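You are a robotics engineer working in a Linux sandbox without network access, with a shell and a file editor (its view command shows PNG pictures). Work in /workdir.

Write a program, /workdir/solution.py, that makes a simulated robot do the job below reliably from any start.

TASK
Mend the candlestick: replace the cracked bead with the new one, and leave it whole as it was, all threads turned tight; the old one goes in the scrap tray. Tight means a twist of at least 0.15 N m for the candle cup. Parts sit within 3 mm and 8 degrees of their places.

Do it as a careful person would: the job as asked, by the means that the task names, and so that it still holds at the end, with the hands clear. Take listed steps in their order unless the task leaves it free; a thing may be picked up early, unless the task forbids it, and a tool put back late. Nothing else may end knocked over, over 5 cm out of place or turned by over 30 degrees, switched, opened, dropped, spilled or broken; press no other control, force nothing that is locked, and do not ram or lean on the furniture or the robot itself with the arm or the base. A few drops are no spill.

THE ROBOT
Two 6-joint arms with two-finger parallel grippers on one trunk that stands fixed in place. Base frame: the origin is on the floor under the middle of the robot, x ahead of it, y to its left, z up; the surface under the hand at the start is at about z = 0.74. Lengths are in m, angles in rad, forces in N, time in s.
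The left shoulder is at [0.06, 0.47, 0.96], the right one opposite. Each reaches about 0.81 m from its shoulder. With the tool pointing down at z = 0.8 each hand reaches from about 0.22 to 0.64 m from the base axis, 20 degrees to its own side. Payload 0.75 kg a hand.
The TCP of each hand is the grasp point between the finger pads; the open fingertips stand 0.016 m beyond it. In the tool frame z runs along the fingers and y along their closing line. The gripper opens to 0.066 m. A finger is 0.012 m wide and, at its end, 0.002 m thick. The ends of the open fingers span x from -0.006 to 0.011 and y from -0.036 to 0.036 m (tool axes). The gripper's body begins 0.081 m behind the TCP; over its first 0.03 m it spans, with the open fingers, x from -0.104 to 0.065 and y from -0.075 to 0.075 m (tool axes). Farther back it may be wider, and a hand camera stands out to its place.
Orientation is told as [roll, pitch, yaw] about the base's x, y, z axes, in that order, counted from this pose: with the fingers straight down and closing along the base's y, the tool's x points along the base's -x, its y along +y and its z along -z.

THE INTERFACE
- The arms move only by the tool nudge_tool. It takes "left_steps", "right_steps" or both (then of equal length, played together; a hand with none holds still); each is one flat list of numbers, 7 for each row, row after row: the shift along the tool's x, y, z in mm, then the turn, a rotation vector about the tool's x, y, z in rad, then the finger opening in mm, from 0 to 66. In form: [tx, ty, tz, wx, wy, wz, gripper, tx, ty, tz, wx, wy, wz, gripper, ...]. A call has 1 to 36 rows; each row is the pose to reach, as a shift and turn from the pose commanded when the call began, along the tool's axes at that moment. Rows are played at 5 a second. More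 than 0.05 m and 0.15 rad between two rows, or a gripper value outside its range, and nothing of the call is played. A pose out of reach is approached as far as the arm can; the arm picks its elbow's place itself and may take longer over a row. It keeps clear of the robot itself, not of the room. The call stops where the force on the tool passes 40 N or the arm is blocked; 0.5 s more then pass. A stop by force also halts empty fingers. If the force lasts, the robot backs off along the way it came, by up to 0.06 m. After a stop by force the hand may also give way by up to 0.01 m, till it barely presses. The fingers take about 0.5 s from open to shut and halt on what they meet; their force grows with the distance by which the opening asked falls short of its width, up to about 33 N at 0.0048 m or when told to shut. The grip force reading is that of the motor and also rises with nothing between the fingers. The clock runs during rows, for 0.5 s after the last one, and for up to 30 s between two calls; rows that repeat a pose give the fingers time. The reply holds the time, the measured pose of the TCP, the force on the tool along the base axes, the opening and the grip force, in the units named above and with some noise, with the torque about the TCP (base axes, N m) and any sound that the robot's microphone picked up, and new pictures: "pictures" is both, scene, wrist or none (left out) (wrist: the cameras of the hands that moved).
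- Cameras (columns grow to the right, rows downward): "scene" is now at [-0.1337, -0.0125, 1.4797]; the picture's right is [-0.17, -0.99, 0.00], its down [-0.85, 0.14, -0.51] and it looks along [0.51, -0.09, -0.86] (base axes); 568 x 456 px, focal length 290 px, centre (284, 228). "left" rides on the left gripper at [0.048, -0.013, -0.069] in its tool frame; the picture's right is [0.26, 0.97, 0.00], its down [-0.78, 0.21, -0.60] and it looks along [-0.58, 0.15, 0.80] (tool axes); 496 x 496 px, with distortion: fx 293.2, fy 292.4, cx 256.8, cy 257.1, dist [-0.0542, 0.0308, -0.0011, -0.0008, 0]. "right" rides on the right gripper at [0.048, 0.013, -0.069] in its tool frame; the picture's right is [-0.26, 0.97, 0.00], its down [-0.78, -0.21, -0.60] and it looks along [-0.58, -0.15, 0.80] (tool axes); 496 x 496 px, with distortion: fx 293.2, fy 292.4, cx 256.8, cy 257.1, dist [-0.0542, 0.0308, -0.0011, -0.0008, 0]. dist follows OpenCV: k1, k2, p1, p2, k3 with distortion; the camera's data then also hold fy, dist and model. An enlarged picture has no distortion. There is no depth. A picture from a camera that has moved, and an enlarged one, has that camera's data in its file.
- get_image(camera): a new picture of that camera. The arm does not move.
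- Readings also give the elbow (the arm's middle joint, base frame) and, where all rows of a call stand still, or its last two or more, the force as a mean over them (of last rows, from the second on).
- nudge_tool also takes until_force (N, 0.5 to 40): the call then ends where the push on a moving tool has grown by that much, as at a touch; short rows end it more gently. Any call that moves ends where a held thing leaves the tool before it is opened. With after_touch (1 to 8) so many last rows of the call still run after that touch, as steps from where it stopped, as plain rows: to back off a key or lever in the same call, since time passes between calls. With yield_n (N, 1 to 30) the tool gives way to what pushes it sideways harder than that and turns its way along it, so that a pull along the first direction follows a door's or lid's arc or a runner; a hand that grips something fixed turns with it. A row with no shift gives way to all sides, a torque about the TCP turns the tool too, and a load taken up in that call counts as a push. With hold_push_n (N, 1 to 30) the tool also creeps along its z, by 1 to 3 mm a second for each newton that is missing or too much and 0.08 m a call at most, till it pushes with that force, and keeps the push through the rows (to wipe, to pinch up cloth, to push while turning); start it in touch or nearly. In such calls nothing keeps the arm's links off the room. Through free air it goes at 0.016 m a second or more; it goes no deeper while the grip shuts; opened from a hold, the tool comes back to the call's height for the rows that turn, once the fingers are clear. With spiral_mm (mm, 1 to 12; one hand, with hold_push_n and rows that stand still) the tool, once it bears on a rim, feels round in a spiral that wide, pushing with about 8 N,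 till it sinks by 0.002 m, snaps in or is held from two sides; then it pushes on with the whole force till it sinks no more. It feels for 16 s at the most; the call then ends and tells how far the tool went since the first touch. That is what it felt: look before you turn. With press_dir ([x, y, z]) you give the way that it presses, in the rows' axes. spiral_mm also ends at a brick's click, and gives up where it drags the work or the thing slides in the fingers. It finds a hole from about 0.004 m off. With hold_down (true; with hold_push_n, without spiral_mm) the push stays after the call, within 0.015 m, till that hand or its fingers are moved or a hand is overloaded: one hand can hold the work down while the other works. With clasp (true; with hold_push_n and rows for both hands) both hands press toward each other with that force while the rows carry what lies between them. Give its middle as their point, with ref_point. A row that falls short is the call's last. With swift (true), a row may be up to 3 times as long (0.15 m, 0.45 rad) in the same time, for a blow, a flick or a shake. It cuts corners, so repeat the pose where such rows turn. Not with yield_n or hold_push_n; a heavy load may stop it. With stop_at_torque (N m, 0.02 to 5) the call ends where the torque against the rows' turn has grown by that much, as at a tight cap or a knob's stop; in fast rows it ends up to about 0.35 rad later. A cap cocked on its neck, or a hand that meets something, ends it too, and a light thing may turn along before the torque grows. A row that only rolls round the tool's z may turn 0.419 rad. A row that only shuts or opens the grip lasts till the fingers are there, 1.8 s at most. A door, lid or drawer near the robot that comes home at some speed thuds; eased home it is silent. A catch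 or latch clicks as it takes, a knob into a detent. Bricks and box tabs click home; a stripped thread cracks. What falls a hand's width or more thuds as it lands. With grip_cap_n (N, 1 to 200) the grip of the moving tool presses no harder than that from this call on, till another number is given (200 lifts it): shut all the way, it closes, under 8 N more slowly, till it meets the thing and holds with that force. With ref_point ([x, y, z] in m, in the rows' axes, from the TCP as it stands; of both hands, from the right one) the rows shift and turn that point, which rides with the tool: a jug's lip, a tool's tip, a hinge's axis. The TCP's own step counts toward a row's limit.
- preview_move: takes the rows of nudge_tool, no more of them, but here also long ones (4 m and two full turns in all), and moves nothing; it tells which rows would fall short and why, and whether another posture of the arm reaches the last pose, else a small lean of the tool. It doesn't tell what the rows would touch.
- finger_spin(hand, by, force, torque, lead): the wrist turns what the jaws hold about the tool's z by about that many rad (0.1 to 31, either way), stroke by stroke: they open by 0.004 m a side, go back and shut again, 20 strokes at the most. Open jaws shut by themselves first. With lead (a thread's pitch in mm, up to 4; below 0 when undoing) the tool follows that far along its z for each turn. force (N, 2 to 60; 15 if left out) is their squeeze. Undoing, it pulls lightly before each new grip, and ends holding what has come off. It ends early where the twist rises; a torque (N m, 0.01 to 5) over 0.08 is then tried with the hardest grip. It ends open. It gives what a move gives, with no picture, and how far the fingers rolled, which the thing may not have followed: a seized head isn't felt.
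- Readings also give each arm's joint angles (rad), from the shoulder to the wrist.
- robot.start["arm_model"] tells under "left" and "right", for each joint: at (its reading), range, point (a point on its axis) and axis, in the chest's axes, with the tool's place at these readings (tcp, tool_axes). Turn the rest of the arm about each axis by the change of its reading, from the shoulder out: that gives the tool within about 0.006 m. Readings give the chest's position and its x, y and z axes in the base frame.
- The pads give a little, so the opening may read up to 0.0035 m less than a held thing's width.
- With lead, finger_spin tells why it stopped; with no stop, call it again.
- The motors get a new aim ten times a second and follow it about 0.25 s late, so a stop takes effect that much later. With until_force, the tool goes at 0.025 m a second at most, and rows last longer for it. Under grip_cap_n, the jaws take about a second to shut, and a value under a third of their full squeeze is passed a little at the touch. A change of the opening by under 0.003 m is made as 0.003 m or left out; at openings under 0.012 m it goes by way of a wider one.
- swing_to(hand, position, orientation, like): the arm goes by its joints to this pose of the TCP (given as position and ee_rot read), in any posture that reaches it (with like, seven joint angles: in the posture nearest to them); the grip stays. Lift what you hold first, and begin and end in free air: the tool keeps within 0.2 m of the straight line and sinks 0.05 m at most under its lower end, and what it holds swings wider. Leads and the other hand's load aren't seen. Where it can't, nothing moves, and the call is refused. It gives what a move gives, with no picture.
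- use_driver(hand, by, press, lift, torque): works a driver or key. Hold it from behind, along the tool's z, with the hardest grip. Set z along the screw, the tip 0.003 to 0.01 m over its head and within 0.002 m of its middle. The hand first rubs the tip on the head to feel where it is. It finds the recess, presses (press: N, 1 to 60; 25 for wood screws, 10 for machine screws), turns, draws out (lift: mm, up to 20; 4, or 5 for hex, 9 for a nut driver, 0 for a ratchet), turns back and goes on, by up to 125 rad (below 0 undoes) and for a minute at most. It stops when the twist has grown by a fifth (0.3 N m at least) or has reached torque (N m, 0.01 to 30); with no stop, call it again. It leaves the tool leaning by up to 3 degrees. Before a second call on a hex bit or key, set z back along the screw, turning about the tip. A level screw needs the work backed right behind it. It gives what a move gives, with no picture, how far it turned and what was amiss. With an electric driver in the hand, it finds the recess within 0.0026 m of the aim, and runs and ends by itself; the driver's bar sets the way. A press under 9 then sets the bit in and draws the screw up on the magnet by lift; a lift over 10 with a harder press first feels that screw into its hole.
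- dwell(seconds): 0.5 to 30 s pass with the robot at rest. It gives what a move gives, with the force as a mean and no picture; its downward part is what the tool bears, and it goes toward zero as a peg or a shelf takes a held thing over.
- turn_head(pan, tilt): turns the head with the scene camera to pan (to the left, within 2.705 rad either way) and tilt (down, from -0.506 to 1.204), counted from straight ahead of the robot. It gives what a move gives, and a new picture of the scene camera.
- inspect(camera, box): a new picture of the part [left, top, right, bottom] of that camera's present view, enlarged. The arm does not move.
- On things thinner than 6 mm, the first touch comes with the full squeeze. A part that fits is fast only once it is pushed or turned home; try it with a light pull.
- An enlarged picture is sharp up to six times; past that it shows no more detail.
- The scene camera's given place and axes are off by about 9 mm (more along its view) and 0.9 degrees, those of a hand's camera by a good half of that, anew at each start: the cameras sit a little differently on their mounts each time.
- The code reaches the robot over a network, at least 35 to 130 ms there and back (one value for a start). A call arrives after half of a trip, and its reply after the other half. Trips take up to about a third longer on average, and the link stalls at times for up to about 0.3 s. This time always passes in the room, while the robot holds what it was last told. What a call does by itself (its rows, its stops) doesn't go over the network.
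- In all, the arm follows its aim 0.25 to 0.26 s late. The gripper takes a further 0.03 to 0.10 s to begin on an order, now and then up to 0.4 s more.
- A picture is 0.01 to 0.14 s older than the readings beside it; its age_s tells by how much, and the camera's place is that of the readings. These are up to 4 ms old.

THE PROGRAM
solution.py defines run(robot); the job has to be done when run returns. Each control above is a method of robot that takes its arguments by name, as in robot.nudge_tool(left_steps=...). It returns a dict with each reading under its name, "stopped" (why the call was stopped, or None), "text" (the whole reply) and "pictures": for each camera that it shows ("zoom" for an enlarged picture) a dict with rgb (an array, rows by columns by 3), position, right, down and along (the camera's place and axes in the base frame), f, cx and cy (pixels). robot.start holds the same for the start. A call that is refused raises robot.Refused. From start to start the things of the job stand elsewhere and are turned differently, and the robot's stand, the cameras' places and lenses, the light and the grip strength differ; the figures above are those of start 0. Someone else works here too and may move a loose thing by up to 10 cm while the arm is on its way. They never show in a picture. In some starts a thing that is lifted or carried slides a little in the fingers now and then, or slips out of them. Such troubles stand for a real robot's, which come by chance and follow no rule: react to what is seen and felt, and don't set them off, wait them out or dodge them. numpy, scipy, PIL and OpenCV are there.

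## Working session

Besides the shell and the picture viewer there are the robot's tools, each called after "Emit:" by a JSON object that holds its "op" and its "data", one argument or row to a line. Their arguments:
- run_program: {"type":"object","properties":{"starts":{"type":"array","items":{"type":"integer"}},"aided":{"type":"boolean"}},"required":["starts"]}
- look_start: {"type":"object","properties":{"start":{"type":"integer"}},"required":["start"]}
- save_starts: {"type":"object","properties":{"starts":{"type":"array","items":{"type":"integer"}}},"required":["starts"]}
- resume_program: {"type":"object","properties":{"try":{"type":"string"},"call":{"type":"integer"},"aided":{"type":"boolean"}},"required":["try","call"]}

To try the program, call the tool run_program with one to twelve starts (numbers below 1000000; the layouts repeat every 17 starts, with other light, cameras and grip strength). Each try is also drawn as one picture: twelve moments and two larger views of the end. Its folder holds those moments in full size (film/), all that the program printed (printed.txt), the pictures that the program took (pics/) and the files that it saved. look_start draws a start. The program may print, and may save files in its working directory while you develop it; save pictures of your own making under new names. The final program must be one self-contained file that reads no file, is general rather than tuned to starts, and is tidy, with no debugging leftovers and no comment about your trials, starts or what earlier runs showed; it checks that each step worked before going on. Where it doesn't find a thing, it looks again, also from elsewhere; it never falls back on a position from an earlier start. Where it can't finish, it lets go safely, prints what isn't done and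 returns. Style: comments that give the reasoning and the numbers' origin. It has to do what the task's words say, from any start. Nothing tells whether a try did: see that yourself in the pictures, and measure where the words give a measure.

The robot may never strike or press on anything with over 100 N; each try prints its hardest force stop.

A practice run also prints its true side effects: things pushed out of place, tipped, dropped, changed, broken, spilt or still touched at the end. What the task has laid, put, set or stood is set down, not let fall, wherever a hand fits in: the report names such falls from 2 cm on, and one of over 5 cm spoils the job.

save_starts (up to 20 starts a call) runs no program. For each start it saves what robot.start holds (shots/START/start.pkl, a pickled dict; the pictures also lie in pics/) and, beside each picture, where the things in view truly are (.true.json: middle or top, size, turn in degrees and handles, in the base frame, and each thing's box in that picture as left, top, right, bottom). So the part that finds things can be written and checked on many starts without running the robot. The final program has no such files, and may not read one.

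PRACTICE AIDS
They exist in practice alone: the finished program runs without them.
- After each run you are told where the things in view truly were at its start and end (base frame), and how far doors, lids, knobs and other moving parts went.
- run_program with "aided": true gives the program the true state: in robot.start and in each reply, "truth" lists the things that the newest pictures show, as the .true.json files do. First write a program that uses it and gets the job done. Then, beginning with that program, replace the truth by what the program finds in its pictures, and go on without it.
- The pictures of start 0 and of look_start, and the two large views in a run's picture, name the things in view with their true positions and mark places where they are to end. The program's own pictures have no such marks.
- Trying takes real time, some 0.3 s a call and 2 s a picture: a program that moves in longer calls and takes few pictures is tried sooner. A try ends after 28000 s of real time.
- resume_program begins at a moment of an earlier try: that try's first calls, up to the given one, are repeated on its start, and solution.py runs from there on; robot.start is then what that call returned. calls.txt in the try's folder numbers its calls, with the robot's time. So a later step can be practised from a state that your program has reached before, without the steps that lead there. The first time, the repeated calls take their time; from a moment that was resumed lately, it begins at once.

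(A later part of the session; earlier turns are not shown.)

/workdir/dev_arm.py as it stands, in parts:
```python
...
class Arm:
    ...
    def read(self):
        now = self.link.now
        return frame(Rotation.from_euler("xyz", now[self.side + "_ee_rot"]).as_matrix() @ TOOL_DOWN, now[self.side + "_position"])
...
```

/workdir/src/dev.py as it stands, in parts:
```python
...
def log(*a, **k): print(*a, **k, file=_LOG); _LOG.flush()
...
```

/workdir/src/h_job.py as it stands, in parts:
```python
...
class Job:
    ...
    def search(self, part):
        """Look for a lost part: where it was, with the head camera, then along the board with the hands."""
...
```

```bash
cd /workdir; cat src/e_parts.py src/f_scene.py src/dev.py
```

```text
TONES = np.array([[1 / 3, 1, 0.5], [1 / 3, -1, 0.5], [1 / 3, 0, -1]], np.float32)   # lightness, redness, yellowness


def tones(rgb):
    """Tones on a log scale, so that colours and edges count alike in light and shade."""
    return np.log(rgb + 12) @ TONES


class Shape:
    """A turned part: its profile (radius and height in mm, round the section) and what shows of it."""
    AROUND = 48

    def __init__(self, profile, creases, weights, fits_colour, telltale=None):
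        self.corners = np.array(profile, float) / 1000
        self.creases = [profile.index(corner) for corner in creases]
        self.weights = np.array(weights, np.float32)        # of the three tones, for its edges
        self.fits_colour = fits_colour
        self.telltale = telltale        # radius and height (mm) of a sharp edge that only one end has
        self.radius, self.height = self.corners.max(0)
        self.flat = self.height < self.radius
        self.rims = np.vstack([circle(radius, z, 16)[0] for radius, z in self.corners])
        self.sides = np.roll(self.corners, -1, 0) - self.corners
        self.facing = self.sides[:, ::-1] * [1, -1] / np.linalg.norm(self.sides, axis=1)[:, None]
        self.section = np.zeros((int(self.height * 5000) + 3, int(self.radius * 5000) + 3), np.uint8)
        cv2.fillPoly(self.section, [np.round(self.corners * 5000).astype(np.int32) + [0, 1]], 1)

    def rule(self, profile):
        # on a linear scale, where blur leaves an edge in its place
        light = profile[:, profile.shape[1] // 2].mean(-1)[:, None] + 12
        return np.linalg.norm(rise(profile @ TONES * self.weights), axis=-1) / light, True, 0.08

    def posed(self, R, middle):
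        return frame(R, middle - self.height / 2 * R[:, 2])

    def resting(self, R, point):
        """Its pose in this attitude on a floor, with its middle over this point of it."""
        return self.posed(R, point + self.below(tilt(R)) * UP)

    def middle(self, T):
        return apply(T, self.height / 2 * UP)

    def below(self, angle):
        """How far it reaches below its middle when its axis is tilted by this angle."""
        return ((self.corners - [0, self.height / 2]) @ [np.sin(angle), -np.cos(angle)]).max()

    def holds(self, points):
        """Which of these points lie in the material."""
        rows = np.clip(np.round(points[..., 2] * 5000) + 1, 0, self.section.shape[0] - 1).astype(int)
        columns = np.minimum(np.round(np.hypot(points[..., 0], points[..., 1]) * 5000), self.section.shape[1] - 1)
        return self.section[rows, columns.astype(int)] > 0

    def in_sight(self, points, normals, eye):
        rays = (eye - points) / np.linalg.norm(eye - points, axis=1)[:, None]
        steps = np.arange(0.0008, 2 * self.radius + self.height, 0.0008)[:, None, None]
        return ~self.holds(points + 0.0004 * normals + steps * rays).any(0)

    def outline(self, eye):
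        """Silhouette and creases as seen from the eye: points, tangents and outward directions."""
        parts = []
        _, _, out = circle(1.0, 0.0, self.AROUND)
        front = np.outer(self.facing[:, 0], out @ eye) + \
            (self.facing[:, 1] * eye[2] - (self.facing * self.corners).sum(1))[:, None] > 0
        for k, (radius, z) in enumerate(self.corners):
            convex = self.sides[k - 1] @ self.facing[k] > 0
            shows = (front[k - 1] | front[k]) if k in self.creases else (front[k - 1] != front[k]) & convex
            if radius > 0:
                points, tangents, _ = circle(radius, z, self.AROUND)
                normal = unit(self.facing[k - 1] + self.facing[k])
                shows = shows & (np.arange(self.AROUND) % (1 if radius > 0.006 else 2) == 0)
                parts.append([column[shows] for column in (points, tangents, normal[0] * out + normal[1] * UP)])
        # a cone's silhouette is a pair of straight lines, where its surface runs along the line of sight
        for corner, side, (outward, upward) in zip(self.corners, self.sides, self.facing):
            cosine = (outward * corner[0] + upward * (corner[1] - eye[2])) / (outward * np.hypot(*eye[:2]) + 1e-12)
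            if outward > 0 and abs(cosine) < 1:
                sight = unit(eye - corner[1] * UP)
                count = int(np.ceil(np.linalg.norm(side) * np.hypot(*sight[:2]) / 0.002))
                places = corner + np.outer((np.arange(count) + 0.5) / count, side)
                for angle in np.arctan2(eye[1], eye[0]) + np.arccos(cosine) * np.array([-1, 1]):
                    axes = np.array([[np.cos(angle), np.sin(angle), 0.0], UP])
                    parts.append([places @ axes, np.tile(unit(side) @ axes, (count, 1)),
                                  np.tile([outward, upward] @ axes, (count, 1))])
        points, tangents, normals = joined(parts)
        keep = self.in_sight(points, normals, eye)
        return points[keep], tangents[keep], normals[keep]

    def surface(self, eye):
        """Points of the surface that face the eye."""
        _, _, out = circle(1.0, 0.0, 16)
        middles = self.corners + self.sides / 2
        points = (middles[:, :1, None] * out + middles[:, 1:, None] * UP).reshape(-1, 3)
        normals = (self.facing[:, :1, None] * out + self.facing[:, 1:, None] * UP).reshape(-1, 3)
        keep = (((eye - points) * normals).sum(1) > 0.3 * np.linalg.norm(eye)) & self.in_sight(points, normals, eye)
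        return points[keep]


def is_silver(light, red, yellow):
    """Grey to within 0.03, unlike the board (redness -0.085), and lighter than the fingers."""
    return (red > -0.04) & (red < 0.13) & (np.abs(yellow) < 0.16) & (light > 4.1)


def is_gilt(light, red, yellow):
    return (yellow > 0.35) & (red > 0) & (red < 0.7 * yellow)


def is_green(light, red, yellow):
    return red < -0.35


# Profiles as measured in enlarged pictures from the side and from both ends. Holes are drawn blind,
# since their far ends make no clear edge. The foot comes with its stem, lower collar and rod.
CUP = Shape([(3, 0), (9, 0), (9, 8.2), (13.5, 12.5), (13.5, 34), (15, 37), (15, 38), (11, 38), (11, 18.5),
             (0, 18.5), (0, 12), (3, 12)], [(3, 0), (9, 0), (9, 8.2), (13.5, 12.5), (15, 38), (11, 38)],
            (1, 2, 2), is_silver)
PAN = Shape([(3.6, 0), (11.8, 0), (24, 2), (28, 4.5), (28, 11), (26.8, 11), (26.3, 5), (13, 3), (12, 4), (4.5, 4),
             (3.6, 3.2), (3.6, 1), (0, 1), (0, 0.5), (3.6, 0.5)], [(3.6, 0), (11.8, 0), (12, 4), (4.5, 4)],
            (1, 2, 2), is_silver, (26.7, 11))
COLLAR = Shape([(3.6, 0.8), (4.5, 0), (8.5, 0), (13.1, 2), (13.1, 7), (8.5, 9), (4.5, 9), (3.6, 8.2), (3.6, 5), (0, 5),
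                (0, 4), (3.6, 4)], [(3.6, 0.8), (3.6, 8.2)], (0.4, 2, 2), is_gilt, (9, 0))
BEAD = Shape([(3.6, 0.8), (4.5, 0), (11.5, 0), (13.2, 1.2), (14.2, 3), (15.1, 5.5), (15.8, 9.5), (16, 13), (15.8, 16.5),
              (15.1, 20.5), (14.2, 23), (13.2, 24.8), (11.5, 26), (4.5, 26), (3.6, 25.2), (3.6, 14), (0, 14), (0, 12),
              (3.6, 12)], [(3.6, 0.8), (3.6, 25.2)], (0.4, 2, 1), is_green)
FOOT = Shape([(0, 0), (42, 0), (42, 3), (38.1, 6), (19, 13), (13, 21), (13, 24), (11.5, 24), (11.5, 54), (13.1, 56),
              (13.1, 61), (8.5, 63), (3, 63), (3, 112), (2.1, 113), (0, 113)], [(38.1, 6)], (1, 2, 2), is_silver)


REAL = 1.05     # the merit of a fit is 1.2 or more where the part is there, and under 1 by chance


class Sighting:
    """Seeks one shape in one picture. Poses are in the frame in which the camera's pose is given."""

    def __init__(self, view, camera, shape):
        self.view, self.camera, self.shape = view, camera, shape
        smooth = cv2.GaussianBlur(tones(view.rgb), (0, 0), 1.0)
        self.coloured = np.float32(shape.fits_colour(*np.moveaxis(smooth, -1, 0)))
        # for each pixel, how clearly an edge runs there and which way, as twice its normal's angle
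        gy, gx = np.gradient(smooth * shape.weights, axis=(0, 1))
        xx, yy, xy = (gx * gx).sum(-1), (gy * gy).sum(-1), (gx * gy).sum(-1)
        self.field = cv2.GaussianBlur(np.dstack([xx - yy, 2 * xy]) / (xx + yy + 0.03 ** 2)[..., None], (0, 0), 1.0)

    def pixel_size(self, point):
        return np.linalg.norm(point - self.camera[:3, 3]) / self.view.focal[0]

    def slide(self, T, axes, half):
        """The pose within half of T along these two axes that fits best, after the score of its edges (1 at most)."""
        camera = inverse(T) @ self.camera
        outline = self.shape.outline(camera[:3, 3])
        _, normals = self.view.normals(camera, *outline)
        wanted = np.c_[normals[:, 0] ** 2 - normals[:, 1] ** 2, 2 * normals[:, 0] * normals[:, 1]]
        steps = np.linspace(-half, half, int(np.ceil(half / self.pixel_size(T[:3, 3]))) + 1)
        shifts = np.stack(np.meshgrid(steps, steps), -1).reshape(-1, 2) @ axes
        pixels = self.view.project(apply(T, outline[0]) + shifts[:, None], self.camera)
        scores = (np.nan_to_num(self.view.colours(pixels, self.field)) * wanted).sum(-1).mean(1)
        # gleams and shadows make edges too, so the colour just inside the outline has a say
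        inside = 0.85 * pixels + 0.15 * pixels.mean(1, keepdims=True)
        best = np.argmax(scores + 0.7 * np.nan_to_num(self.view.colours(inside, self.coloured)).mean(1))
        return scores[best], shifted(T, shifts[best])

    def refine(self, T, spread):
        """The pose fitted to the edges, after its merit: its score plus the share of the outline that met an edge.

        spread is how far it may be off: along its own three axes, and tilted about its x and y.
        """
        def pose(x):
            return self.shape.posed(T[:3, :3] @ turn([x[3], x[4], 0.0]), self.shape.middle(T) + T[:3, :3] @ x[:3])

        # a long reach finds a tilt, a short one keeps to the right one of two close edges
        fits = [fit_edges(self.view, self.shape.outline, lambda x: inverse(pose(x)) @ self.camera, np.zeros(5),
                          np.diag(spread) ** 2, reaches, self.shape.rule) for reaches in ((3, 3, 3), (7, 4, 3))]
        x, _, met = max(fits, key=lambda fit: fit[2].mean())
        return self.merit(pose(x), met.mean()), pose(x)

    def merit(self, T, met):
        surface = apply(T, self.shape.surface(apply(inverse(T), self.camera[:3, 3])))
        return self.slide(T, np.eye(3)[:2], 0.0)[0] + met if self.colour_share(surface) > 0.2 else 0.0

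    def colour_share(self, points):
        """The share of these points at which the shape's colour shows."""
        return np.nan_to_num(self.view.colours(self.view.project(points, self.camera)[None], self.coloured)).mean()

    def stands_out(self, T):
        """The share of its area that has its colour, less that share in an equal area around it."""
        middle = self.view.project(self.shape.middle(T), self.camera)
        hull = cv2.convexHull(np.float32(self.view.project(apply(T, self.shape.rims), self.camera) - middle))
        inner, outer = (cv2.fillConvexPoly(np.zeros_like(self.coloured), np.int32(middle + scale * hull), 1)
                        for scale in (1, np.sqrt(2)))
        return ((2 * inner - outer) * self.coloured).sum() / (cv2.contourArea(hull) + 1)

    def sharpness(self, T):
        """How many times sharper the shading breaks at the telltale edge than just inside it."""
        radius, z = np.array(self.shape.telltale) / 1000
        offsets = np.arange(-60, 21) * 0.00005
        points = apply(T, (radius + offsets)[:, None] * circle(1.0, 0.0, 240)[0][:, None] + z * UP)
        pixels = self.view.project(points, self.camera)
        arcs = np.log(self.view.colours(pixels).mean(-1) + 12).reshape(24, 10, -1).mean(1)
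        # a narrow difference less a third of one that is thrice as wide: zero on any even slope
        breaks = np.abs(ahead(arcs, 3) - ahead(arcs, -3) - (ahead(arcs, 9) - ahead(arcs, -9)) / 3)
        at, inside = (breaks[:, first:first + 22].max(1) for first in (49, 15))
        # the part has to go on 0.7 mm beyond the break, or else that is just its silhouette
        goes_on = self.view.colours(pixels, self.coloured)[:, 74].reshape(24, 10).mean(1) > 0.5
        return np.nanmedian(at * goes_on) / (np.nanmedian(inside) + 0.005)

    def marbling(self, T):
        """The pattern on the flat top of a bead at this pose, as a spectrum round each of six rings."""
        rings = np.array([circle(radius, self.shape.height, 72)[0] for radius in np.linspace(0.0055, 0.0105, 6)])
        light = np.log(self.view.colours(self.view.project(apply(T, rings), self.camera))[..., 1] + 12)
        light = np.nan_to_num(light - light.mean(1, keepdims=True))
        return np.fft.rfft(light / (np.linalg.norm(light) + 1e-9))


TRAY_HALF, TRAY_FLOOR, TRAY_RIM = np.array([0.045, 0.055]), 0.004, 0.028
BOARD_TOP, BOARD_THICKNESS = 0.752, 0.012


def find_rectangle(view, kind, middle, reach, half, step):
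    """The pose of a level rectangle within reach of middle, and its score (1 is perfect).

    kind is a picture that holds 1 where the colour is the rectangle's, -1 where it is that of its
    surroundings, and 0 where something hides them. A band inside and one outside the edge count.
    """
    count = int((reach + np.linalg.norm(half)) / step)
    grid = np.stack(np.meshgrid(*[np.arange(-count, count + 1) * step] * 2), -1)
    plan = np.nan_to_num(view.colours(view.project(middle + np.dstack([grid, 0 * grid[..., 0]])), kind))
    size = int((np.linalg.norm(half) + 5 * step) / step)
    local = np.stack(np.meshgrid(*[np.arange(-size, size + 1) * step] * 2), -1)
    best = (-1.0, None)
    for yaw in np.arange(-30, 30) * np.pi / 60:
        outside = (np.abs(local @ turn(yaw * UP)[:2, :2]) - half).max(-1)
        bands = (-np.sign(outside) * (np.abs(outside) < 4 * step)).astype(np.float32)
        scores = cv2.filter2D(plan, -1, bands / np.abs(bands).sum(), borderType=cv2.BORDER_CONSTANT)
        if scores.max() > best[0]:
            best = scores.max(), frame(turn(yaw * UP), middle + np.r_[grid.reshape(-1, 2)[scores.argmax()], 0])
    return best[1], best[0]


def board_in(view):
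    """The board's rough pose, as a dark green rectangle on wood, or None."""
    kind = np.clip((0.08 - warmth(cv2.GaussianBlur(view.rgb, (0, 0), 0.7))) / 0.14, -1, 1)
    pose, score = find_rectangle(view, kind, np.array([0.45, 0.0, BOARD_TOP]), 0.4, BOARD_HALF, 0.006)
    return pose if score > 0.35 else None


def fit_board(view, board, free):
    """Lay the board's outline on a picture of the head camera and set the view's pose to suit.

    The camera's given pose is off by about 9 mm and 0.9 degrees. With free, the board may move
    too, and so gets its place. Returns the board's pose, or None if it isn't seen.
    """
    def board_at(x):
        return board @ frame(turn(x[2] * UP), [x[0], x[1], 0.0])

    def camera_at(x):
        return inverse(board_at(x)) @ view.given @ frame(turn(x[6:]), x[3:6])

    spread = np.r_[np.array([0.02, 0.02, 0.05]) * (1 if free else 1e-3), [0.012] * 3, [0.016] * 3]
    x, _, met = fit_edges(view, board_outline, camera_at, np.zeros(9), np.diag(spread) ** 2,
                          (30, 20, 10, 5, 3), wood_to_board)
    if met.sum() < 80:
        return None
    view.pose = board_at(x) @ camera_at(x)
    return board_at(x)


def tray_in(view, middle, reach):
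    """The pose of the red tray's underside, or None. Its red outline is mostly that of its rim."""
    warm, light = warmth(cv2.GaussianBlur(view.rgb, (0, 0), 1.0)), view.rgb.mean(-1)
    kind = (warm > 0.65).astype(np.float32) - ((warm < 0.5) & (light > 45))
    pose, score = find_rectangle(view, kind, middle + 0.85 * TRAY_RIM * UP, reach, TRAY_HALF + 0.003, 0.003)
    return shifted(pose, -0.85 * TRAY_RIM * UP) if score > 0.45 else None

# ---------------- development only ----------------
import pickle, sys, base64, zlib, time, traceback
np.set_printoptions(precision=4, suppress=True, linewidth=170)
_LOG = open('log.txt', 'w')
def log(*a, **k): print(*a, **k, file=_LOG); _LOG.flush()
T0 = time.time(); SHOTS = []; CALLS = [0]; JOB = [None]; DEPTH = [0]; STACK = []
def mm(v): return np.round(np.asarray(v) * 1000, 1)
def keep(tag, view, hand=None, **more):
    d = dict(view.__dict__); d['rgb'] = cv2.imencode('.png', view.rgb.clip(0, 255).astype(np.uint8))[1]
    SHOTS.append(dict(tag=tag, view=d, tool=None if hand is None else hand.pose(), gap=None if hand is None else hand.gap(), **more))
    return view
def dump(**more): pickle.dump((SHOTS, more), open('d.pkl', 'wb'))
def truth(r):
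    T = {}
    for t in r.get('truth') or []:
        n = t['name']
        if n == 'gilt collar' and 'centre' in t:
            n = 'lower collar' if abs(t['centre'][2] - 0.8105) < 0.002 else 'upper collar'
        T.setdefault(n, t)
    return T
ORIGIN = [None]
def truth_line(r):
    T = truth(r); s = ''
    if ORIGIN[0] is None and 'candlestick foot' in T: ORIGIN[0] = np.array(T['candlestick foot']['centre']) * [1, 1, 0] + [0, 0, .752]
    for n in ('candlestick foot', 'candle cup', 'drip pan', 'upper collar', 'cracked bead', 'new bead'):
        t = T.get(n)
        if t and 'centre' in t and ORIGIN[0] is not None:
            s += f" | {n.split()[0] if 'bead' in n else n.split()[-1]} {mm(np.array(t['centre']) - ORIGIN[0])} y{t.get('yaw')} t{t.get('tilt')}"
    return s
_call = Link.call
def _counted(self, control, **a):
    CALLS[0] += 1
    r = _call(self, control, **a)
    ex = [l for l in r['text'].split('\n') if l and not l.startswith(('t:', 'left_', 'right_', 'chest', 'head pan', 'truth')) and 'joints allow' not in l and 'picture' not in l.lower()[:40] and 'camera' not in l.lower()[:40]]
    if r.get('stopped') or any('sound' in l.lower() or 'heard' in l.lower() or 'thud' in l.lower() for l in ex):
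        log('   ' * DEPTH[0], '!! call', CALLS[0], control, r.get('stopped'), ex)
    if r.get('truth'): self.truth = r
    return r
Link.call = _counted
def rel(p):
    b = JOB[0].bench
    return mm(apply(inverse(b.board), p)) if b.board is not None else mm(p)
def brief(a):
    if isinstance(a, Part): return a.name
    if isinstance(a, Hand): return a.side
    if isinstance(a, View): return 'view'
    if isinstance(a, np.ndarray) and a.shape == (4, 4):
        return f"T{rel(a[:3, 3])}z{np.round(a[:3, 2], 2)}" if a[2, 3] > 0.5 else f"H{mm(a[:3, 3])}z{np.round(a[:3, 2], 2)}"
    if isinstance(a, np.ndarray): return str(mm(a))
    if isinstance(a, (tuple, list)): return '(' + ', '.join(brief(x) for x in a) + ')'
    if isinstance(a, float): return f'{a:.4g}'
    return getattr(a, '__name__', None) or str(a)
def traced(cls, name, after=None, quiet=False):
    f = getattr(cls, name)
    @functools.wraps(f)
    def g(self, *a, **k):
        pad = '   ' * DEPTH[0]; t0 = time.process_time(); STACK.append(name)
        if not quiet: log(pad, f"> {name} {brief(a)} #{CALLS[0]} t={JOB[0].link.now['t']} r={time.time() - T0:.0f}")
        DEPTH[0] += 1
        try:
            r = f(self, *a, **k)
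        except Exception as e:
            log(pad, f"< {name} RAISED {type(e).__name__}: {e}")
            raise
        finally:
            DEPTH[0] -= 1; STACK.pop()
        s = after(self, r, *a, **k) if after else (brief(r) if r is not None else '')
        cpu = time.process_time() - t0
        if s or (quiet and cpu > 2): log(pad, f"< {name} {s}" + (f" cpu {cpu:.1f}" if quiet and cpu > 1 else ''))
        return r
    setattr(cls, name, g)
def _look(h, view, board):
    j = JOB[0]
    keep('/'.join(STACK), view, h, held=h.held if h.part else None, part=h.part.name if h.part else None, foot=j.bench.foot, board=j.bench.board, side=h.side,
         parts={p.name: (p.place, p.pose) for p in j.bench.parts}, truth=getattr(h.link, 'truth', {}).get('truth'))
    return f"shot {len(SHOTS) - 1} board {view.sees_board} fingers {h.fingers_seen} tcp {rel(h.pose()[:3, 3])} gap {h.gap()}" + truth_line(getattr(h.link, 'truth', {}))
def _force(h): return f"F {h.value('contact_force')} gap {h.gap()} gf {h.value('grasp_force')}"
def _move(h, r, *goals, **k):
    a, u, an = h.miss(goals[-1])
    return f"{h.side[0]} #{CALLS[0]} to {rel(goals[-1][:3, 3])} miss {a * 1000:.1f} {u * 1000:.1f} {an:.3f} " + _force(h) + (f" tq {-np.dot(h.value('wrist_torque'), h.reading()[:3, 2]):.2f}" if 'spin_cup' in STACK else '')
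def _mid(p): return f"{p.name} {p.place} mid {rel(p.middle())}"
def instrument():
    for n in ('survey', 'calibrate', 'search', 'bring', 'recover', 'plan', 'pick', 'put', 'let_go', 'set_down', 'thread', 'steady_foot', 'release_foot',
              'reach_round_cup', 'spin_cup', 'leave_cup', 'unscrew', 'wind_up', 'tighten', 'give_up', 'examine', 'hand_over', 'at_foot'):
        if hasattr(Job, n): traced(Job, n)
    traced(Job, 'plan_strokes', lambda j, r: f"lean {j.lean} sweep {j.sweep:.2f}", quiet=True)
    traced(Job, 'sight', lambda j, r, h, p, *a, **k: f"{_mid(p)} off {mm(r)} foot {rel(j.bench.foot[:3, 3])}", quiet=True)
    traced(Job, 'see_held', lambda j, r, h: f"held mid {mm(apply(h.held, h.part.shape.height / 2 * UP))} axis {np.round(h.held[:3, 2], 3)} world mid {rel(apply(h.pose() @ h.held, h.part.shape.height / 2 * UP))} merits {np.round(MERITS[-9:], 2)}", quiet=True)
    traced(Job, 'overview', lambda j, r: (keep('overview', r), 'ok')[1] if r is not None else 'none', quiet=True)
    traced(Hand, 'look', _look, quiet=True)
    traced(Hand, 'move', _move, quiet=True)
    traced(Hand, 'press', lambda h, r, *a: _force(h) + f" tcp {rel(h.pose()[:3, 3])}", quiet=True)
    traced(Hand, 'grip', lambda h, r, *a, **k: f"{a} " + _force(h), quiet=True)
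    traced(Hand, 'play', lambda h, r, *a, **k: f"tq {-np.dot(h.value('wrist_torque'), h.reading()[:3, 2]):.3f} lag {turn_of(h.reading()[:3, :3].T @ h.aim[:3, :3])[2]:.3f} gap {h.gap()} gf {h.value('grasp_force')}" if STACK[-1:] == ['wind_up'] else '', quiet=True)
    traced(Bench, 'travel', lambda b, r, h, g: _move(h, r, g) + f' twist {h.twist(g):.2f} q {np.round(h.joints(), 2)}', quiet=True)
    traced(Bench, 'spot', lambda b, r, v, p, m, rad, att: f"{p.name} r {rad} n {len(att)} " + ('none' if r is None else f"mid {rel(p.shape.middle(r))} axis {np.round(r[:3, 2], 2)}") + f" merits {np.round(sorted(MERITS)[::-1][:4], 2)}" if len(att) > 1 or rad > 0.2 or (r is not None and np.linalg.norm(p.shape.middle(r) - m) > 0.004) else '', quiet=True)
    g0 = Bench.spot
    def sp(*a): MERITS.clear(); return g0(*a)
    Bench.spot = sp
    f = Sighting.merit
    def merit(self, T, met):
        r = f(self, T, met); MERITS.append(r); return r
    Sighting.merit = merit
    traced(Bench, 'see_on_rod', lambda b, r, v, p, hs: f"{p.name} {None if r is None else rel(r[:3, 3])} merits {np.round(MERITS[-len(hs):], 2)}", quiet=True)
    traced(Job, 'see_offered', lambda j, r, *a: f"{brief(r)} merits {np.round(MERITS[-3:], 2)}", quiet=True)
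    traced(Sighting, 'sharpness', lambda s, r, T: (SHOTS[-1].update(showing=T), f"{r:.2f}")[1], quiet=True)
    traced(Hand, 'enlarge', lambda h, r, v, p, half: (keep('zoom/' + '/'.join(STACK), r, h, point=p, board=JOB[0].bench.board, truth=getattr(h.link, 'truth', {}).get('truth')), f"shot {len(SHOTS) - 1}")[1], quiet=True)
MERITS = []
_init = Job.__init__
def _jinit(self, robot):
    _init(self, robot); JOB[0] = self
    if robot.start.get('truth'): self.link.truth = robot.start; truth_line(robot.start)
Job.__init__ = _jinit

class _P(pickle.Pickler):
    def persistent_id(self, o):
        if isinstance(o, Link): return 'link'
        if isinstance(o, Shape): return [k for k in ('CUP', 'PAN', 'COLLAR', 'BEAD', 'FOOT') if globals()[k] is o][0]
        if isinstance(o, type) and o.__name__ in ('Job', 'Hand', 'Bench', 'Part', 'Block', 'Chain', 'Calibration'): return o.__name__
def checkpoint(name):
    import io
    b = io.BytesIO(); _P(b).dump((JOB[0], CALLS[0], ORIGIN[0]))
    open(f'ck_{name}.txt', 'w').write(base64.b64encode(zlib.compress(b.getvalue())).decode())
    log('CHECKPOINT', name, CALLS[0])
def restore(robot, blob):
    import io
    link = Link(robot)
    class U(pickle.Unpickler):
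        def persistent_load(self, k): return link if k == 'link' else globals()[k]
    JOB[0], CALLS[0], ORIGIN[0] = U(io.BytesIO(zlib.decompress(base64.b64decode(blob)))).load()
    return JOB[0]
def with_checkpoints():
    for n in ('bring', 'at_foot', 'examine'):
        def make(n, f):
            def g(self, *a):
                checkpoint(f"{CALLS[0]}_{n}_" + (a[0].name.split()[-1] if n != 'at_foot' else a[0].__name__))
                return f(self, *a)
            return g
        setattr(Job, n, make(n, getattr(Job, n)))
_run = run
def run(robot):
    instrument(); with_checkpoints(); t0 = time.time()
    try:
        body(robot)
    except Exception:
        log(traceback.format_exc()); print(traceback.format_exc()[-700:])
    finally:
        log('END', CALLS[0], JOB[0].link.now['t'], 'real', round(time.time() - t0), 'cpu', round(time.process_time()))
        dump()
def body(robot): _run(robot)
```

```bash
cd /workdir; cat x40.py; echo ------; cat x41.py; ls runs | tail -20; ls runs/031_start25; cat ev.sh rep.sh
```

```text
def body(robot):
    j = restore(robot, BLOB)
    def tl(tag):
        r = j.link.call('get_image', camera='right'); r2 = j.link.call('get_image', camera='left')
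        T = {**truth(r2), **truth(r)}
        h = j.right
        print(tag, 'hand', round(np.degrees(np.arctan2(-h.reading()[0, 1], h.reading()[1, 1])), 1), {k.split()[-1] + k[0]: (v.get('yaw'), v['centre'][2]) for k, v in T.items() if 'centre' in v and k in ('candle cup', 'drip pan', 'candlestick foot', 'new bead', 'silver stem')})
    def steps(n, by):
        hand = j.right; tq = []
        step = turned(-by * hand.pose()[:3, :3].T @ UP)
        for k in range(n):
            hand.play([hand.aim @ step]); tq.append(round(-np.dot(hand.value("wrist_torque"), hand.reading()[:3, 2]), 2))
        print('  tq', tq)
    def wind_up():
        j.grip_cup(0.6, FULL_FORCE); tl('gripped')
        for k in range(5):
            steps(10, 0.02); tl(f'after {k}')
        j.right.grip(j.bench.cup.opening); tl('open')
        j.grip_cup(-0.3, FULL_FORCE); tl('regripped')
        for k in range(3):
            steps(8, -0.02); tl(f'undo {k}')
        j.right.grip(j.bench.cup.opening)
        return 1
    Job.wind_up = lambda self: wind_up()
    j.at_foot(j.tighten, 8)
------
def body(robot):
    j = restore(robot, BLOB)
    def tl(tq):
        T = truth(j.link.call('get_image', camera='right')); h = j.right
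        log('TQ', 'hand', round(np.degrees(np.arctan2(-h.reading()[0, 1], h.reading()[1, 1])), 1), 'cup', T['candle cup']['yaw'], 'foot', T.get('candlestick foot', {}).get('yaw'), 'pan', T['drip pan']['yaw'], tq, 'mean', round(float(np.mean(tq or [0])), 3), 'F', h.value('contact_force'), 'gap', h.gap())
    def steps(n, by):
        hand = j.right; tq = []
        step = turned(-by * hand.pose()[:3, :3].T @ UP)
        for k in range(n):
            hand.play([hand.aim @ step]); tq.append(round(float(-np.dot(hand.value("wrist_torque"), hand.reading()[:3, 2])), 2))
        tl(tq)
    def unscrew(self):
        j.reach_round_cup(1)
        j.grip_cup(2.3, FULL_FORCE); tl([])
        for k in range(2): steps(4, 0.36)
        for k in range(20): steps(5, 0.02)
        for k in range(12): steps(5, -0.02)
        j.right.grip(j.bench.cup.opening); j.leave_cup()
        L = lambda tag: log('TQ left', tag, j.left.value('contact_force'), j.left.value('position'))
        j.link.call('dwell', seconds=1); L('before')
        j.right.swing(j.right.aim); j.link.call('dwell', seconds=1); L('after swing')
        try: j.right.play([j.right.aim @ turned([0, 0, 0.4]), j.right.aim @ upright([0, 0, .004])], until_force=0.5)
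        except Setback as e: log('TQ', e)
        j.link.call('dwell', seconds=1); L('after stop')
        j.right.swing(j.right.aim)
        return 1
    Job.unscrew = unscrew
    j.at_foot(j.unscrew, 8)
029_start37
029_start41
029_start44
030_start18
030_start22
030_start24
030_start38
031_start20
031_start23
031_start25
031_start28
031_start30
031_start32
031_start43
031_start50
032_start25
033_start25
034_start25
035_start25
036_start25
calls.txt
ck_105_examine_pan.txt
ck_109_bring_collar.txt
ck_128_bring_bead.txt
ck_145_bring_bead.txt
ck_166_bring_collar.txt
ck_190_bring_pan.txt
ck_203_examine_pan.txt
ck_234_bring_cup.txt
ck_246_examine_cup.txt
ck_24_bring_bead.txt
ck_24_examine_bead.txt
ck_28_at_foot_unscrew.txt
ck_290_examine_cup.txt
ck_314_at_foot_tighten.txt
ck_403_bring_bead.txt
ck_73_bring_cup.txt
ck_91_bring_pan.txt
d.pkl
film
film.png
log.txt
pics
printed.txt
solution.py
#!/bin/bash
# events of a run: ./ev.sh 029_start35 [from] [to]
awk -v a=${2:-0} -v b=${3:-999999} 'NR>=a && NR<=b {print NR": "$0}' /workdir/runs/$1/log.txt | grep "DROPPED\|!!\|RAISED\|> bring\|< spot.* n [0-9][0-9]\|sharpness\|> hand_over\|> examine\|> search\|give_up\|< wind_up\|> at_foot\|END" | grep -v "< \(travel\|thread\|put\|pick\|set_down\|let_go\|play\|move\|bring\) RAISED.*\(dropped on\|stopped short\|moved\|where it was\)" | sed 's/  */ /g; s/; the commanded.*//; s/merits//; s/ t=[0-9.]* r=[0-9]*//' | cut -c1-${W:-135}
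#!/bin/bash
# short report of runs
for d in /workdir/runs/$1_*; do echo "== $(basename $d) $(grep END $d/log.txt)"; grep -n "!!\|RAISED\|< wind_up\|< leave_cup\|plan_strokes\|Traceback\|Error" $d/log.txt | grep -v "< \(travel\|thread\|put\|pick\|set_down\|let_go\|play\|move\) RAISED" | sed 's/  */ /g; s/; the commanded.*//' | cut -c1-130; done
```

```bash
cd /workdir; for r in 032 033 034; do echo == $r; cat runs/${r}_start25/printed.txt | cut -c1-260 | head -24; done; echo == 036; grep TQ runs/036_start25/log.txt | sed 's/  */ /g' | cut -c1-150 | head -45
```

```text
== 032
Traceback (most recent call last):
  File "solution.py", line 2088, in run
    body(robot)
    ~~~~^^^^^^^
  File "solution.py", line 2120, in body
    j.at_foot(j.tighten, 8)
    ~~~~~~~~~^^^^^^^^^^^^^^
  File "solution.py", line 2080, in g
    checkpoint(f"{CALLS[0]}_{n}_" + (a[0].name.split()[-1] if n != 'at_foot' else a[0].__name__))
    ~~~~~~~~~~^^^^^^^^^^^^^^^^^^^^^^^^^^^^^^^^^^^^^^^^^^^^^^^^^^^^^^^^^^^^^^^^^^^^^^^^^^^^^^^^^^^
  File "solution.py", line 2066, in checkpoint
    b = io.BytesIO(); _P(b).dump((JOB[0], CALLS[0], ORIGIN[0]))
                      ~~~~~~~~~~^^^^^^^^^^^^^^^^^^^^^^^^^^^^^^^
AttributeError: Can't get local object 'body.<locals>.wind_up'

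== 033
gripped hand 77.4 {'stems': (-93.0, 0.789), 'beadn': (2.0, 0.826), 'pand': (-124.0, 0.854), 'cupc': (71.0, 0.871), 'footc': (-93.0, 0.808)}
  tq [np.float64(0.05), np.float64(0.16), np.float64(0.11), np.float64(0.18), np.float64(0.15), np.float64(0.08), np.float64(0.18), np.float64(0.27), np.float64(0.25), np.float64(0.23)]
after 0 hand 67.6 {'stems': (-94.0, 0.789), 'beadn': (1.0, 0.826), 'pand': (-125.0, 0.854), 'cupc': (61.0, 0.871), 'footc': (-94.0, 0.808)}
  tq [np.float64(0.26), np.float64(0.24), np.float64(0.27), np.float64(0.29), np.float64(0.24), np.float64(0.35), np.float64(0.28), np.float64(0.26), np.float64(0.23), np.float64(0.24)]
after 1 hand 56.2 {'stems': (-94.0, 0.789), 'beadn': (0.0, 0.826), 'pand': (-125.0, 0.854), 'cupc': (50.0, 0.871), 'footc': (-94.0, 0.808)}
  tq [np.float64(0.33), np.float64(0.26), np.float64(0.28), np.float64(0.3), np.float64(0.31), np.float64(0.28), np.float64(0.31), np.float64(0.28), np.float64(0.27), np.float64(0.26)]
after 2 hand 44.7 {'stems': (-95.0, 0.789), 'beadn': (-1.0, 0.826), 'pand': (-126.0, 0.854), 'cupc': (41.0, 0.871), 'footc': (-95.0, 0.808)}
  tq [np.float64(0.22), np.float64(0.26), np.float64(0.16), np.float64(0.26), np.float64(0.22), np.float64(0.13), np.float64(0.19), np.float64(0.24), np.float64(0.26), np.float64(0.25)]
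after 3 hand 33.1 {'stems': (-95.0, 0.789), 'beadn': (-1.0, 0.826), 'pand': (-127.0, 0.854), 'cupc': (32.0, 0.871), 'footc': (-95.0, 0.808)}
  tq [np.float64(0.25), np.float64(0.25), np.float64(0.23), np.float64(0.14), np.float64(0.19), np.float64(0.21), np.float64(0.15), np.float64(0.21), np.float64(0.17), np.float64(0.22)]
after 4 hand 21.0 {'stems': (-96.0, 0.789), 'beadn': (-2.0, 0.826), 'pand': (-128.0, 0.854), 'cupc': (29.0, 0.871), 'footc': (-96.0, 0.808)}
open hand 19.8 {'stems': (-96.0, 0.789), 'beadn': (-2.0, 0.826), 'pand': (-128.0, 0.854), 'cupc': (29.0, 0.871), 'footc': (-96.0, 0.808)}
regripped hand 25.6 {'stems': (-96.0, 0.789), 'beadn': (-1.0, 0.826), 'pand': (-128.0, 0.854), 'cupc': (30.0, 0.871), 'footc': (-95.0, 0.808)}
  tq [np.float64(-0.08), np.float64(-0.22), np.float64(-0.33), np.float64(-0.27), np.float64(-0.36), np.float64(-0.22), np.float64(-0.18), np.float64(-0.2)]
undo 0 hand 33.4 {'stems': (-95.0, 0.789), 'beadn': (-1.0, 0.826), 'pand': (-127.0, 0.854), 'cupc': (32.0, 0.871), 'footc': (-95.0, 0.808)}
  tq [np.float64(-0.23), np.float64(-0.22), np.float64(-0.17), np.float64(-0.18), np.float64(-0.21), np.float64(-0.12), np.float64(-0.14), np.float64(-0.14)]
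undo 1 hand 42.8 {'stems': (-94.0, 0.789), 'beadn': (0.0, 0.826), 'pand': (-126.0, 0.854), 'cupc': (34.0, 0.871), 'footc': (-94.0, 0.808)}
  tq [np.float64(-0.12), np.float64(-0.15), np.float64(-0.23), np.float64(-0.21), np.float64(-0.25), np.float64(-0.23), np.float64(-0.2), np.float64(-0.26)]
undo 2 hand 51.3 {'stems': (-94.0, 0.79), 'beadn': (1.0, 0.826), 'pand': (-125.0, 0.854), 'cupc': (36.0, 0.871), 'footc': (-94.0, 0.808)}
== 034
== 036
TQ hand 174.8 cup -89.0 foot -90.0 pan -90.0 [] mean 0.0 F [0.0, 0.0, 2.7] gap 0.0265
TQ hand 92.5 cup -171.0 foot -90.0 pan -90.0 [0.02, 0.03, 0.0, 0.01] mean 0.015 F [-4.9, -6.0, 0.1] gap 0.0265
TQ hand 10.2 cup 106.0 foot -90.0 pan -90.0 [0.05, 0.06, 0.02, 0.03] mean 0.04 F [1.4, 0.8, 2.6] gap 0.0265
TQ hand 4.8 cup 101.0 foot -90.0 pan -90.0 [0.06, 0.03, 0.02, 0.07, 0.08] mean 0.052 F [0.0, 0.4, 0.5] gap 0.0265
TQ hand -1.6 cup 95.0 foot -90.0 pan -90.0 [-0.0, 0.05, 0.04, 0.03, 0.03] mean 0.03 F [6.5, 5.3, 5.9] gap 0.0265
TQ hand -7.0 cup 90.0 foot -90.0 pan -90.0 [0.02, -0.01, 0.03, 0.02, 0.01] mean 0.014 F [-7.5, -6.3, 0.0] gap 0.0265
TQ hand -12.8 cup 84.0 foot -90.0 pan -90.0 [0.03, 0.06, 0.04, 0.05, 0.05] mean 0.046 F [-6.5, -6.5, -0.2] gap 0.0265
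TQ hand -18.2 cup 78.0 foot -90.0 pan -90.0 [0.03, 0.04, 0.02, 0.06, 0.08] mean 0.046 F [2.3, 1.7, -0.6] gap 0.0265
TQ hand -24.1 cup 72.0 foot -90.0 pan -90.0 [0.02, 0.02, 0.02, 0.0, 0.03] mean 0.018 F [-6.1, -6.6, -0.3] gap 0.0265
TQ hand -29.9 cup 67.0 foot -90.0 pan -90.0 [0.02, 0.07, 0.03, 0.05, 0.02] mean 0.038 F [2.2, 3.7, 4.4] gap 0.0265
TQ hand -34.0 cup 64.0 foot -90.0 pan -90.0 [0.02, 0.0, 0.1, 0.28, 0.27] mean 0.134 F [-4.2, -4.4, 0.6] gap 0.0265
TQ hand -39.8 cup 63.0 foot -90.0 pan -91.0 [0.29, 0.33, 0.3, 0.3, 0.28] mean 0.3 F [-0.8, -0.5, 1.2] gap 0.0265
TQ hand -46.1 cup 63.0 foot -91.0 pan -91.0 [0.27, 0.22, 0.06, 0.17, 0.15] mean 0.174 F [-6.5, -5.2, -0.7] gap 0.0262
TQ hand -51.2 cup 62.0 foot -91.0 pan -92.0 [0.11, 0.2, 0.2, 0.24, 0.24] mean 0.198 F [-2.3, -0.8, -0.6] gap 0.0262
TQ hand -57.9 cup 62.0 foot -92.0 pan -92.0 [0.2, -0.01, 0.07, 0.07, 0.05] mean 0.076 F [-4.1, -2.0, 1.2] gap 0.0255
TQ hand -64.2 cup 62.0 foot -92.0 pan -92.0 [0.14, 0.11, 0.18, 0.15, -0.0] mean 0.116 F [-2.6, -0.6, 0.6] gap 0.0248
TQ hand -69.1 cup 61.0 foot -93.0 pan -93.0 [0.08, 0.1, 0.13, 0.06, 0.15] mean 0.104 F [6.6, 7.4, 0.7] gap 0.0244
TQ hand -74.8 cup 61.0 foot -93.0 pan -93.0 [0.15, 0.2, 0.01, 0.09, 0.14] mean 0.118 F [2.0, 3.1, -0.4] gap 0.0237
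TQ hand -80.2 cup 61.0 foot -93.0 pan -93.0 [0.2, 0.07, 0.07, 0.1, 0.14] mean 0.116 F [3.4, 6.9, 0.6] gap 0.0228
TQ hand -86.0 cup 61.0 foot -93.0 pan -93.0 [0.03, 0.07, 0.15, 0.13, 0.15] mean 0.106 F [7.6, 11.2, 1.1] gap 0.0216
TQ hand -91.9 cup 61.0 foot -93.0 pan -93.0 [0.14, 0.02, 0.07, 0.12, 0.13] mean 0.096 F [-0.6, 2.2, 0.6] gap 0.0205
```

```bash
cd /workdir; for d in runs/031_*; do echo $d; grep -A45 "> wind_up" $d/log.txt | grep "< play" | awk '{printf "%s/%s ", $4, $8}' | sed 's/0\.\([0-9][0-9]\)[0-9]\/0\.0\([0-9]*\)/\1|\2/g' | cut -c1-400; echo; done
```

```text
runs/031_start20
04|265 04|265 02|265 04|265 04|265 01|265 04|265 05|265 05|265 08|263 06|263 15|263 20|263 13|263 19|263 12|263 18|263 14|263 15|263 06|263 10|263 12|263 22|263 19|263 19|263 17|263 17|263 20|264 23|264 22|264 28|264 26|264 

runs/031_start23
10|264 19|264 20|264 17|264 22|264 16|264 21|264 16|264 21|264 22|264 09|264 07|264 13|264 10|264 12|264 16|264 23|264 23|264 23|264 20|264 20|264 09|264 13|264 16|264 26|264 26|264 30|264 

runs/031_start25
14|265 07|265 13|265 19|265 14|265 11|265 16|265 13|265 11|265 15|265 13|265 17|265 10|265 17|265 14|265 11|265 14|265 11|265 18|265 15|265 16|265 21|265 23|265 18|265 10|265 14|265 14|265 20|265 21|265 19|265 15|265 11|265 20|265 19|265 12|265 

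runs/031_start28
13|264 22|264 25|264 25|264 24|264 23|264 29|264 24|262 29|262 23|264 28|264 23|264 22|264 19|264 20|264 19|264 13|264 22|264 21|264 21|264 24|264 28|264 26|264 

runs/031_start30
16|265 27|265 20|265 23|265 28|265 31|265 

runs/031_start32
10|264 -02|264 10|264 -01|264 10|264 07|264 07|264 11|264 14|264 17|264 19|264 18|264 18|264 18|264 -02|264 15|264 14|264 14|264 13|264 09|264 14|264 19|264 19|264 19|264 31|264 19|264 26|264 27|264 

runs/031_start43
13|266 11|266 17|266 13|266 15|266 12|266 17|266 13|266 16|266 16|266 17|266 16|266 18|266 15|266 19|266 19|266 20|266 22|266 22|266 22|266 25|266 20|266 22|266 22|266 22|266 24|266 26|266 19|266 19|266 17|266 16|266 21|268 22|268 20|266 23|268 

runs/031_start50
20|262 26|262 22|262 18|262 21|262 19|262 25|262 27|262 25|262 28|262 
```

```bash
cd /workdir; cat > an31.py <<'E'
import re,glob,sys
for d in sorted(sum([glob.glob(f'runs/{p}_*') for p in sys.argv[1:]],[])):
    try: L=open(d+'/log.txt').read().split('\n')
    except: continue
    out=[];on=False
    def rel(l):
        c=re.search(r'\| cup \[[^\]]*\] y(-?[\d.]+)',l); f=re.search(r'\| foot \[[^\]]*\] y(-?[\d.]+)',l); z=re.search(r'\| cup \[([^\]]*)\]',l)
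        return (round((float(c[1])-float(f[1]))%360), z[1].split()[-1]) if c and f else None
    first=next((rel(l) for l in L if rel(l)),None)
    ph=None;last=None;tq=[]
    for l in L:
        if '> tighten' in l: on=True; ph=None
        if on and '< play tq' in l: tq.append(float(l.split('tq')[1].split()[0]))
        if on and rel(l):
            if ph is None: ph=rel(l)
            last=rel(l)
    import numpy as np
    print(d[5:], 'start',first,'before',ph,'end',last,'n',len(tq),'last5',round(np.mean(tq[-5:]),2) if tq else None)
E
python3 an31.py 024 025 026 027 028 029 030 031
```

```text
024_start7 start None before None end None n 0 last5 None
025_start17 start (0, '121.') before None end None n 0 last5 None
025_start26 start (0, '121.') before (119, '125.') end (94, '119.') n 14 last5 0.23
025_start27 start (0, '121.') before (112, '125.') end (116, '119.') n 17 last5 0.25
025_start33 start (0, '121.') before (123, '125.') end (123, '124.') n 0 last5 None
026_start26 start (114, '19.') before None end None n 0 last5 None
027_start26 start (114, '19.') before None end None n 0 last5 None
028_start26 start (114, '19.') before None end None n 0 last5 None
029_start35 start (0, '121.') before (117, '124.') end (84, '119.') n 5 last5 0.26
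029_start37 start (0, '121.') before None end None n 0 last5 None
029_start41 start (0, '121.') before None end None n 0 last5 None
029_start44 start (0, '121.') before None end None n 0 last5 None
030_start18 start (0, '121.') before None end None n 0 last5 None
030_start22 start (0, '121.') before None end None n 0 last5 None
030_start24 start (0, '121.') before (239, '124.') end (209, '119.') n 8 last5 0.24
030_start38 start (0, '121.') before (119, '124.') end (85, '119.') n 30 last5 0.24
031_start20 start (0, '121.') before (271, '124.') end (236, '119.') n 32 last5 0.24
031_start23 start (0, '121.') before (203, '124.') end (140, '119.') n 27 last5 0.23
031_start25 start (0, '121.') before (208, '124.') end (168, '119.') n 35 last5 0.16
031_start28 start (0, '121.') before (118, '124.') end (97, '119.') n 23 last5 0.25
031_start30 start (0, '121.') before (206, '124.') end (186, '119.') n 6 last5 0.26
031_start32 start (0, '121.') before (194, '124.') end (190, '119.') n 28 last5 0.25
031_start43 start (0, '121.') before (205, '124.') end (128, '119.') n 35 last5 0.21
031_start50 start (0, '121.') before (205, '124.') end (177, '119.') n 10 last5 0.25
```

```bash
cd /workdir; grep "TQ" runs/036_start25/log.txt | tail -20 | sed 's/  */ /g' | cut -c1-170; grep -n "!!" runs/036_start25/log.txt | cut -c1-400; tail -22 runs/036_start25/log.txt | sed 's/  */ /g' | cut -c1-150
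```

```text
TQ hand 92.5 cup -171.0 foot -90.0 pan -90.0 [0.02, 0.03, 0.0, 0.01] mean 0.015 F [-4.9, -6.0, 0.1] gap 0.0265
TQ hand 10.2 cup 106.0 foot -90.0 pan -90.0 [0.05, 0.06, 0.02, 0.03] mean 0.04 F [1.4, 0.8, 2.6] gap 0.0265
TQ hand 4.8 cup 101.0 foot -90.0 pan -90.0 [0.06, 0.03, 0.02, 0.07, 0.08] mean 0.052 F [0.0, 0.4, 0.5] gap 0.0265
TQ hand -1.6 cup 95.0 foot -90.0 pan -90.0 [-0.0, 0.05, 0.04, 0.03, 0.03] mean 0.03 F [6.5, 5.3, 5.9] gap 0.0265
TQ hand -7.0 cup 90.0 foot -90.0 pan -90.0 [0.02, -0.01, 0.03, 0.02, 0.01] mean 0.014 F [-7.5, -6.3, 0.0] gap 0.0265
TQ hand -12.8 cup 84.0 foot -90.0 pan -90.0 [0.03, 0.06, 0.04, 0.05, 0.05] mean 0.046 F [-6.5, -6.5, -0.2] gap 0.0265
TQ hand -18.2 cup 78.0 foot -90.0 pan -90.0 [0.03, 0.04, 0.02, 0.06, 0.08] mean 0.046 F [2.3, 1.7, -0.6] gap 0.0265
TQ hand -24.1 cup 72.0 foot -90.0 pan -90.0 [0.02, 0.02, 0.02, 0.0, 0.03] mean 0.018 F [-6.1, -6.6, -0.3] gap 0.0265
TQ hand -29.9 cup 67.0 foot -90.0 pan -90.0 [0.02, 0.07, 0.03, 0.05, 0.02] mean 0.038 F [2.2, 3.7, 4.4] gap 0.0265
TQ hand -34.0 cup 64.0 foot -90.0 pan -90.0 [0.02, 0.0, 0.1, 0.28, 0.27] mean 0.134 F [-4.2, -4.4, 0.6] gap 0.0265
TQ hand -39.8 cup 63.0 foot -90.0 pan -91.0 [0.29, 0.33, 0.3, 0.3, 0.28] mean 0.3 F [-0.8, -0.5, 1.2] gap 0.0265
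TQ hand -46.1 cup 63.0 foot -91.0 pan -91.0 [0.27, 0.22, 0.06, 0.17, 0.15] mean 0.174 F [-6.5, -5.2, -0.7] gap 0.0262
TQ hand -51.2 cup 62.0 foot -91.0 pan -92.0 [0.11, 0.2, 0.2, 0.24, 0.24] mean 0.198 F [-2.3, -0.8, -0.6] gap 0.0262
TQ hand -57.9 cup 62.0 foot -92.0 pan -92.0 [0.2, -0.01, 0.07, 0.07, 0.05] mean 0.076 F [-4.1, -2.0, 1.2] gap 0.0255
TQ hand -64.2 cup 62.0 foot -92.0 pan -92.0 [0.14, 0.11, 0.18, 0.15, -0.0] mean 0.116 F [-2.6, -0.6, 0.6] gap 0.0248
TQ hand -69.1 cup 61.0 foot -93.0 pan -93.0 [0.08, 0.1, 0.13, 0.06, 0.15] mean 0.104 F [6.6, 7.4, 0.7] gap 0.0244
TQ hand -74.8 cup 61.0 foot -93.0 pan -93.0 [0.15, 0.2, 0.01, 0.09, 0.14] mean 0.118 F [2.0, 3.1, -0.4] gap 0.0237
TQ hand -80.2 cup 61.0 foot -93.0 pan -93.0 [0.2, 0.07, 0.07, 0.1, 0.14] mean 0.116 F [3.4, 6.9, 0.6] gap 0.0228
TQ hand -86.0 cup 61.0 foot -93.0 pan -93.0 [0.03, 0.07, 0.15, 0.13, 0.15] mean 0.106 F [7.6, 11.2, 1.1] gap 0.0216
TQ hand -91.9 cup 61.0 foot -93.0 pan -93.0 [0.14, 0.02, 0.07, 0.12, 0.13] mean 0.096 F [-0.6, 2.2, 0.6] gap 0.0205
50:       !! call 166 nudge_tool stopped in row 1 (right hand): the held thing left the tool; the commanded pose is now the measured one ['stopped in row 1 (right hand): the held thing left the tool; the commanded pose is now the measured one']
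TQ hand -29.9 cup 67.0 foot -90.0 pan -90.0 [0.02, 0.07, 0.03, 0.05, 0.02] mean 0.038 F [2.2, 3.7, 4.4] gap 0.0265
TQ hand -34.0 cup 64.0 foot -90.0 pan -90.0 [0.02, 0.0, 0.1, 0.28, 0.27] mean 0.134 F [-4.2, -4.4, 0.6] gap 0.0265
TQ hand -39.8 cup 63.0 foot -90.0 pan -91.0 [0.29, 0.33, 0.3, 0.3, 0.28] mean 0.3 F [-0.8, -0.5, 1.2] gap 0.0265
TQ hand -46.1 cup 63.0 foot -91.0 pan -91.0 [0.27, 0.22, 0.06, 0.17, 0.15] mean 0.174 F [-6.5, -5.2, -0.7] gap 0.0262
TQ hand -51.2 cup 62.0 foot -91.0 pan -92.0 [0.11, 0.2, 0.2, 0.24, 0.24] mean 0.198 F [-2.3, -0.8, -0.6] gap 0.0262
TQ hand -57.9 cup 62.0 foot -92.0 pan -92.0 [0.2, -0.01, 0.07, 0.07, 0.05] mean 0.076 F [-4.1, -2.0, 1.2] gap 0.0255
TQ hand -64.2 cup 62.0 foot -92.0 pan -92.0 [0.14, 0.11, 0.18, 0.15, -0.0] mean 0.116 F [-2.6, -0.6, 0.6] gap 0.0248
TQ hand -69.1 cup 61.0 foot -93.0 pan -93.0 [0.08, 0.1, 0.13, 0.06, 0.15] mean 0.104 F [6.6, 7.4, 0.7] gap 0.0244
TQ hand -74.8 cup 61.0 foot -93.0 pan -93.0 [0.15, 0.2, 0.01, 0.09, 0.14] mean 0.118 F [2.0, 3.1, -0.4] gap 0.0237
TQ hand -80.2 cup 61.0 foot -93.0 pan -93.0 [0.2, 0.07, 0.07, 0.1, 0.14] mean 0.116 F [3.4, 6.9, 0.6] gap 0.0228
TQ hand -86.0 cup 61.0 foot -93.0 pan -93.0 [0.03, 0.07, 0.15, 0.13, 0.15] mean 0.106 F [7.6, 11.2, 1.1] gap 0.0216
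TQ hand -91.9 cup 61.0 foot -93.0 pan -93.0 [0.14, 0.02, 0.07, 0.12, 0.13] mean 0.096 F [-0.6, 2.2, 0.6] gap 0.0205
 !! call 166 nudge_tool stopped in row 1 (right hand): the held thing left the tool; the commanded pose is now the measured one ['stopped in row 1 (ri
 < play RAISED Setback: the right arm stopped short (stopped in row 1 (right hand): the held thing left the tool; the commanded pose is now the measur
 > recover (right) #166 t=186.1 r=308
 < grip (42.0,) F [2.5, 3.4, 2.0] gap 0.0414 gf 0.1
 < move r #168 to [ -7. 14.1 160. ] miss 1.1 -2.3 0.010 F [-2.3, -3.1, -1.2] gap 0.0414 gf 0.0
 > release_foot () #169 t=190.3 r=313
 < travel r #170 to [-186.9 -312.9 248. ] miss 0.3 0.8 0.006 F [2.9, 0.7, 1.2] gap 0.0414 gf 0.1 twist -0.28 q [ 0.27 -0.38 2.15 -0.03 1.34 0.25]
 < move l #171 to [-94.2 39.3 130.6] miss 5.8 35.5 0.066 F [0.8, -1.1, -1.0] gap 0.0 gf 22.2
 < at_foot False
END 171 200.0 real 318 cpu 4
```

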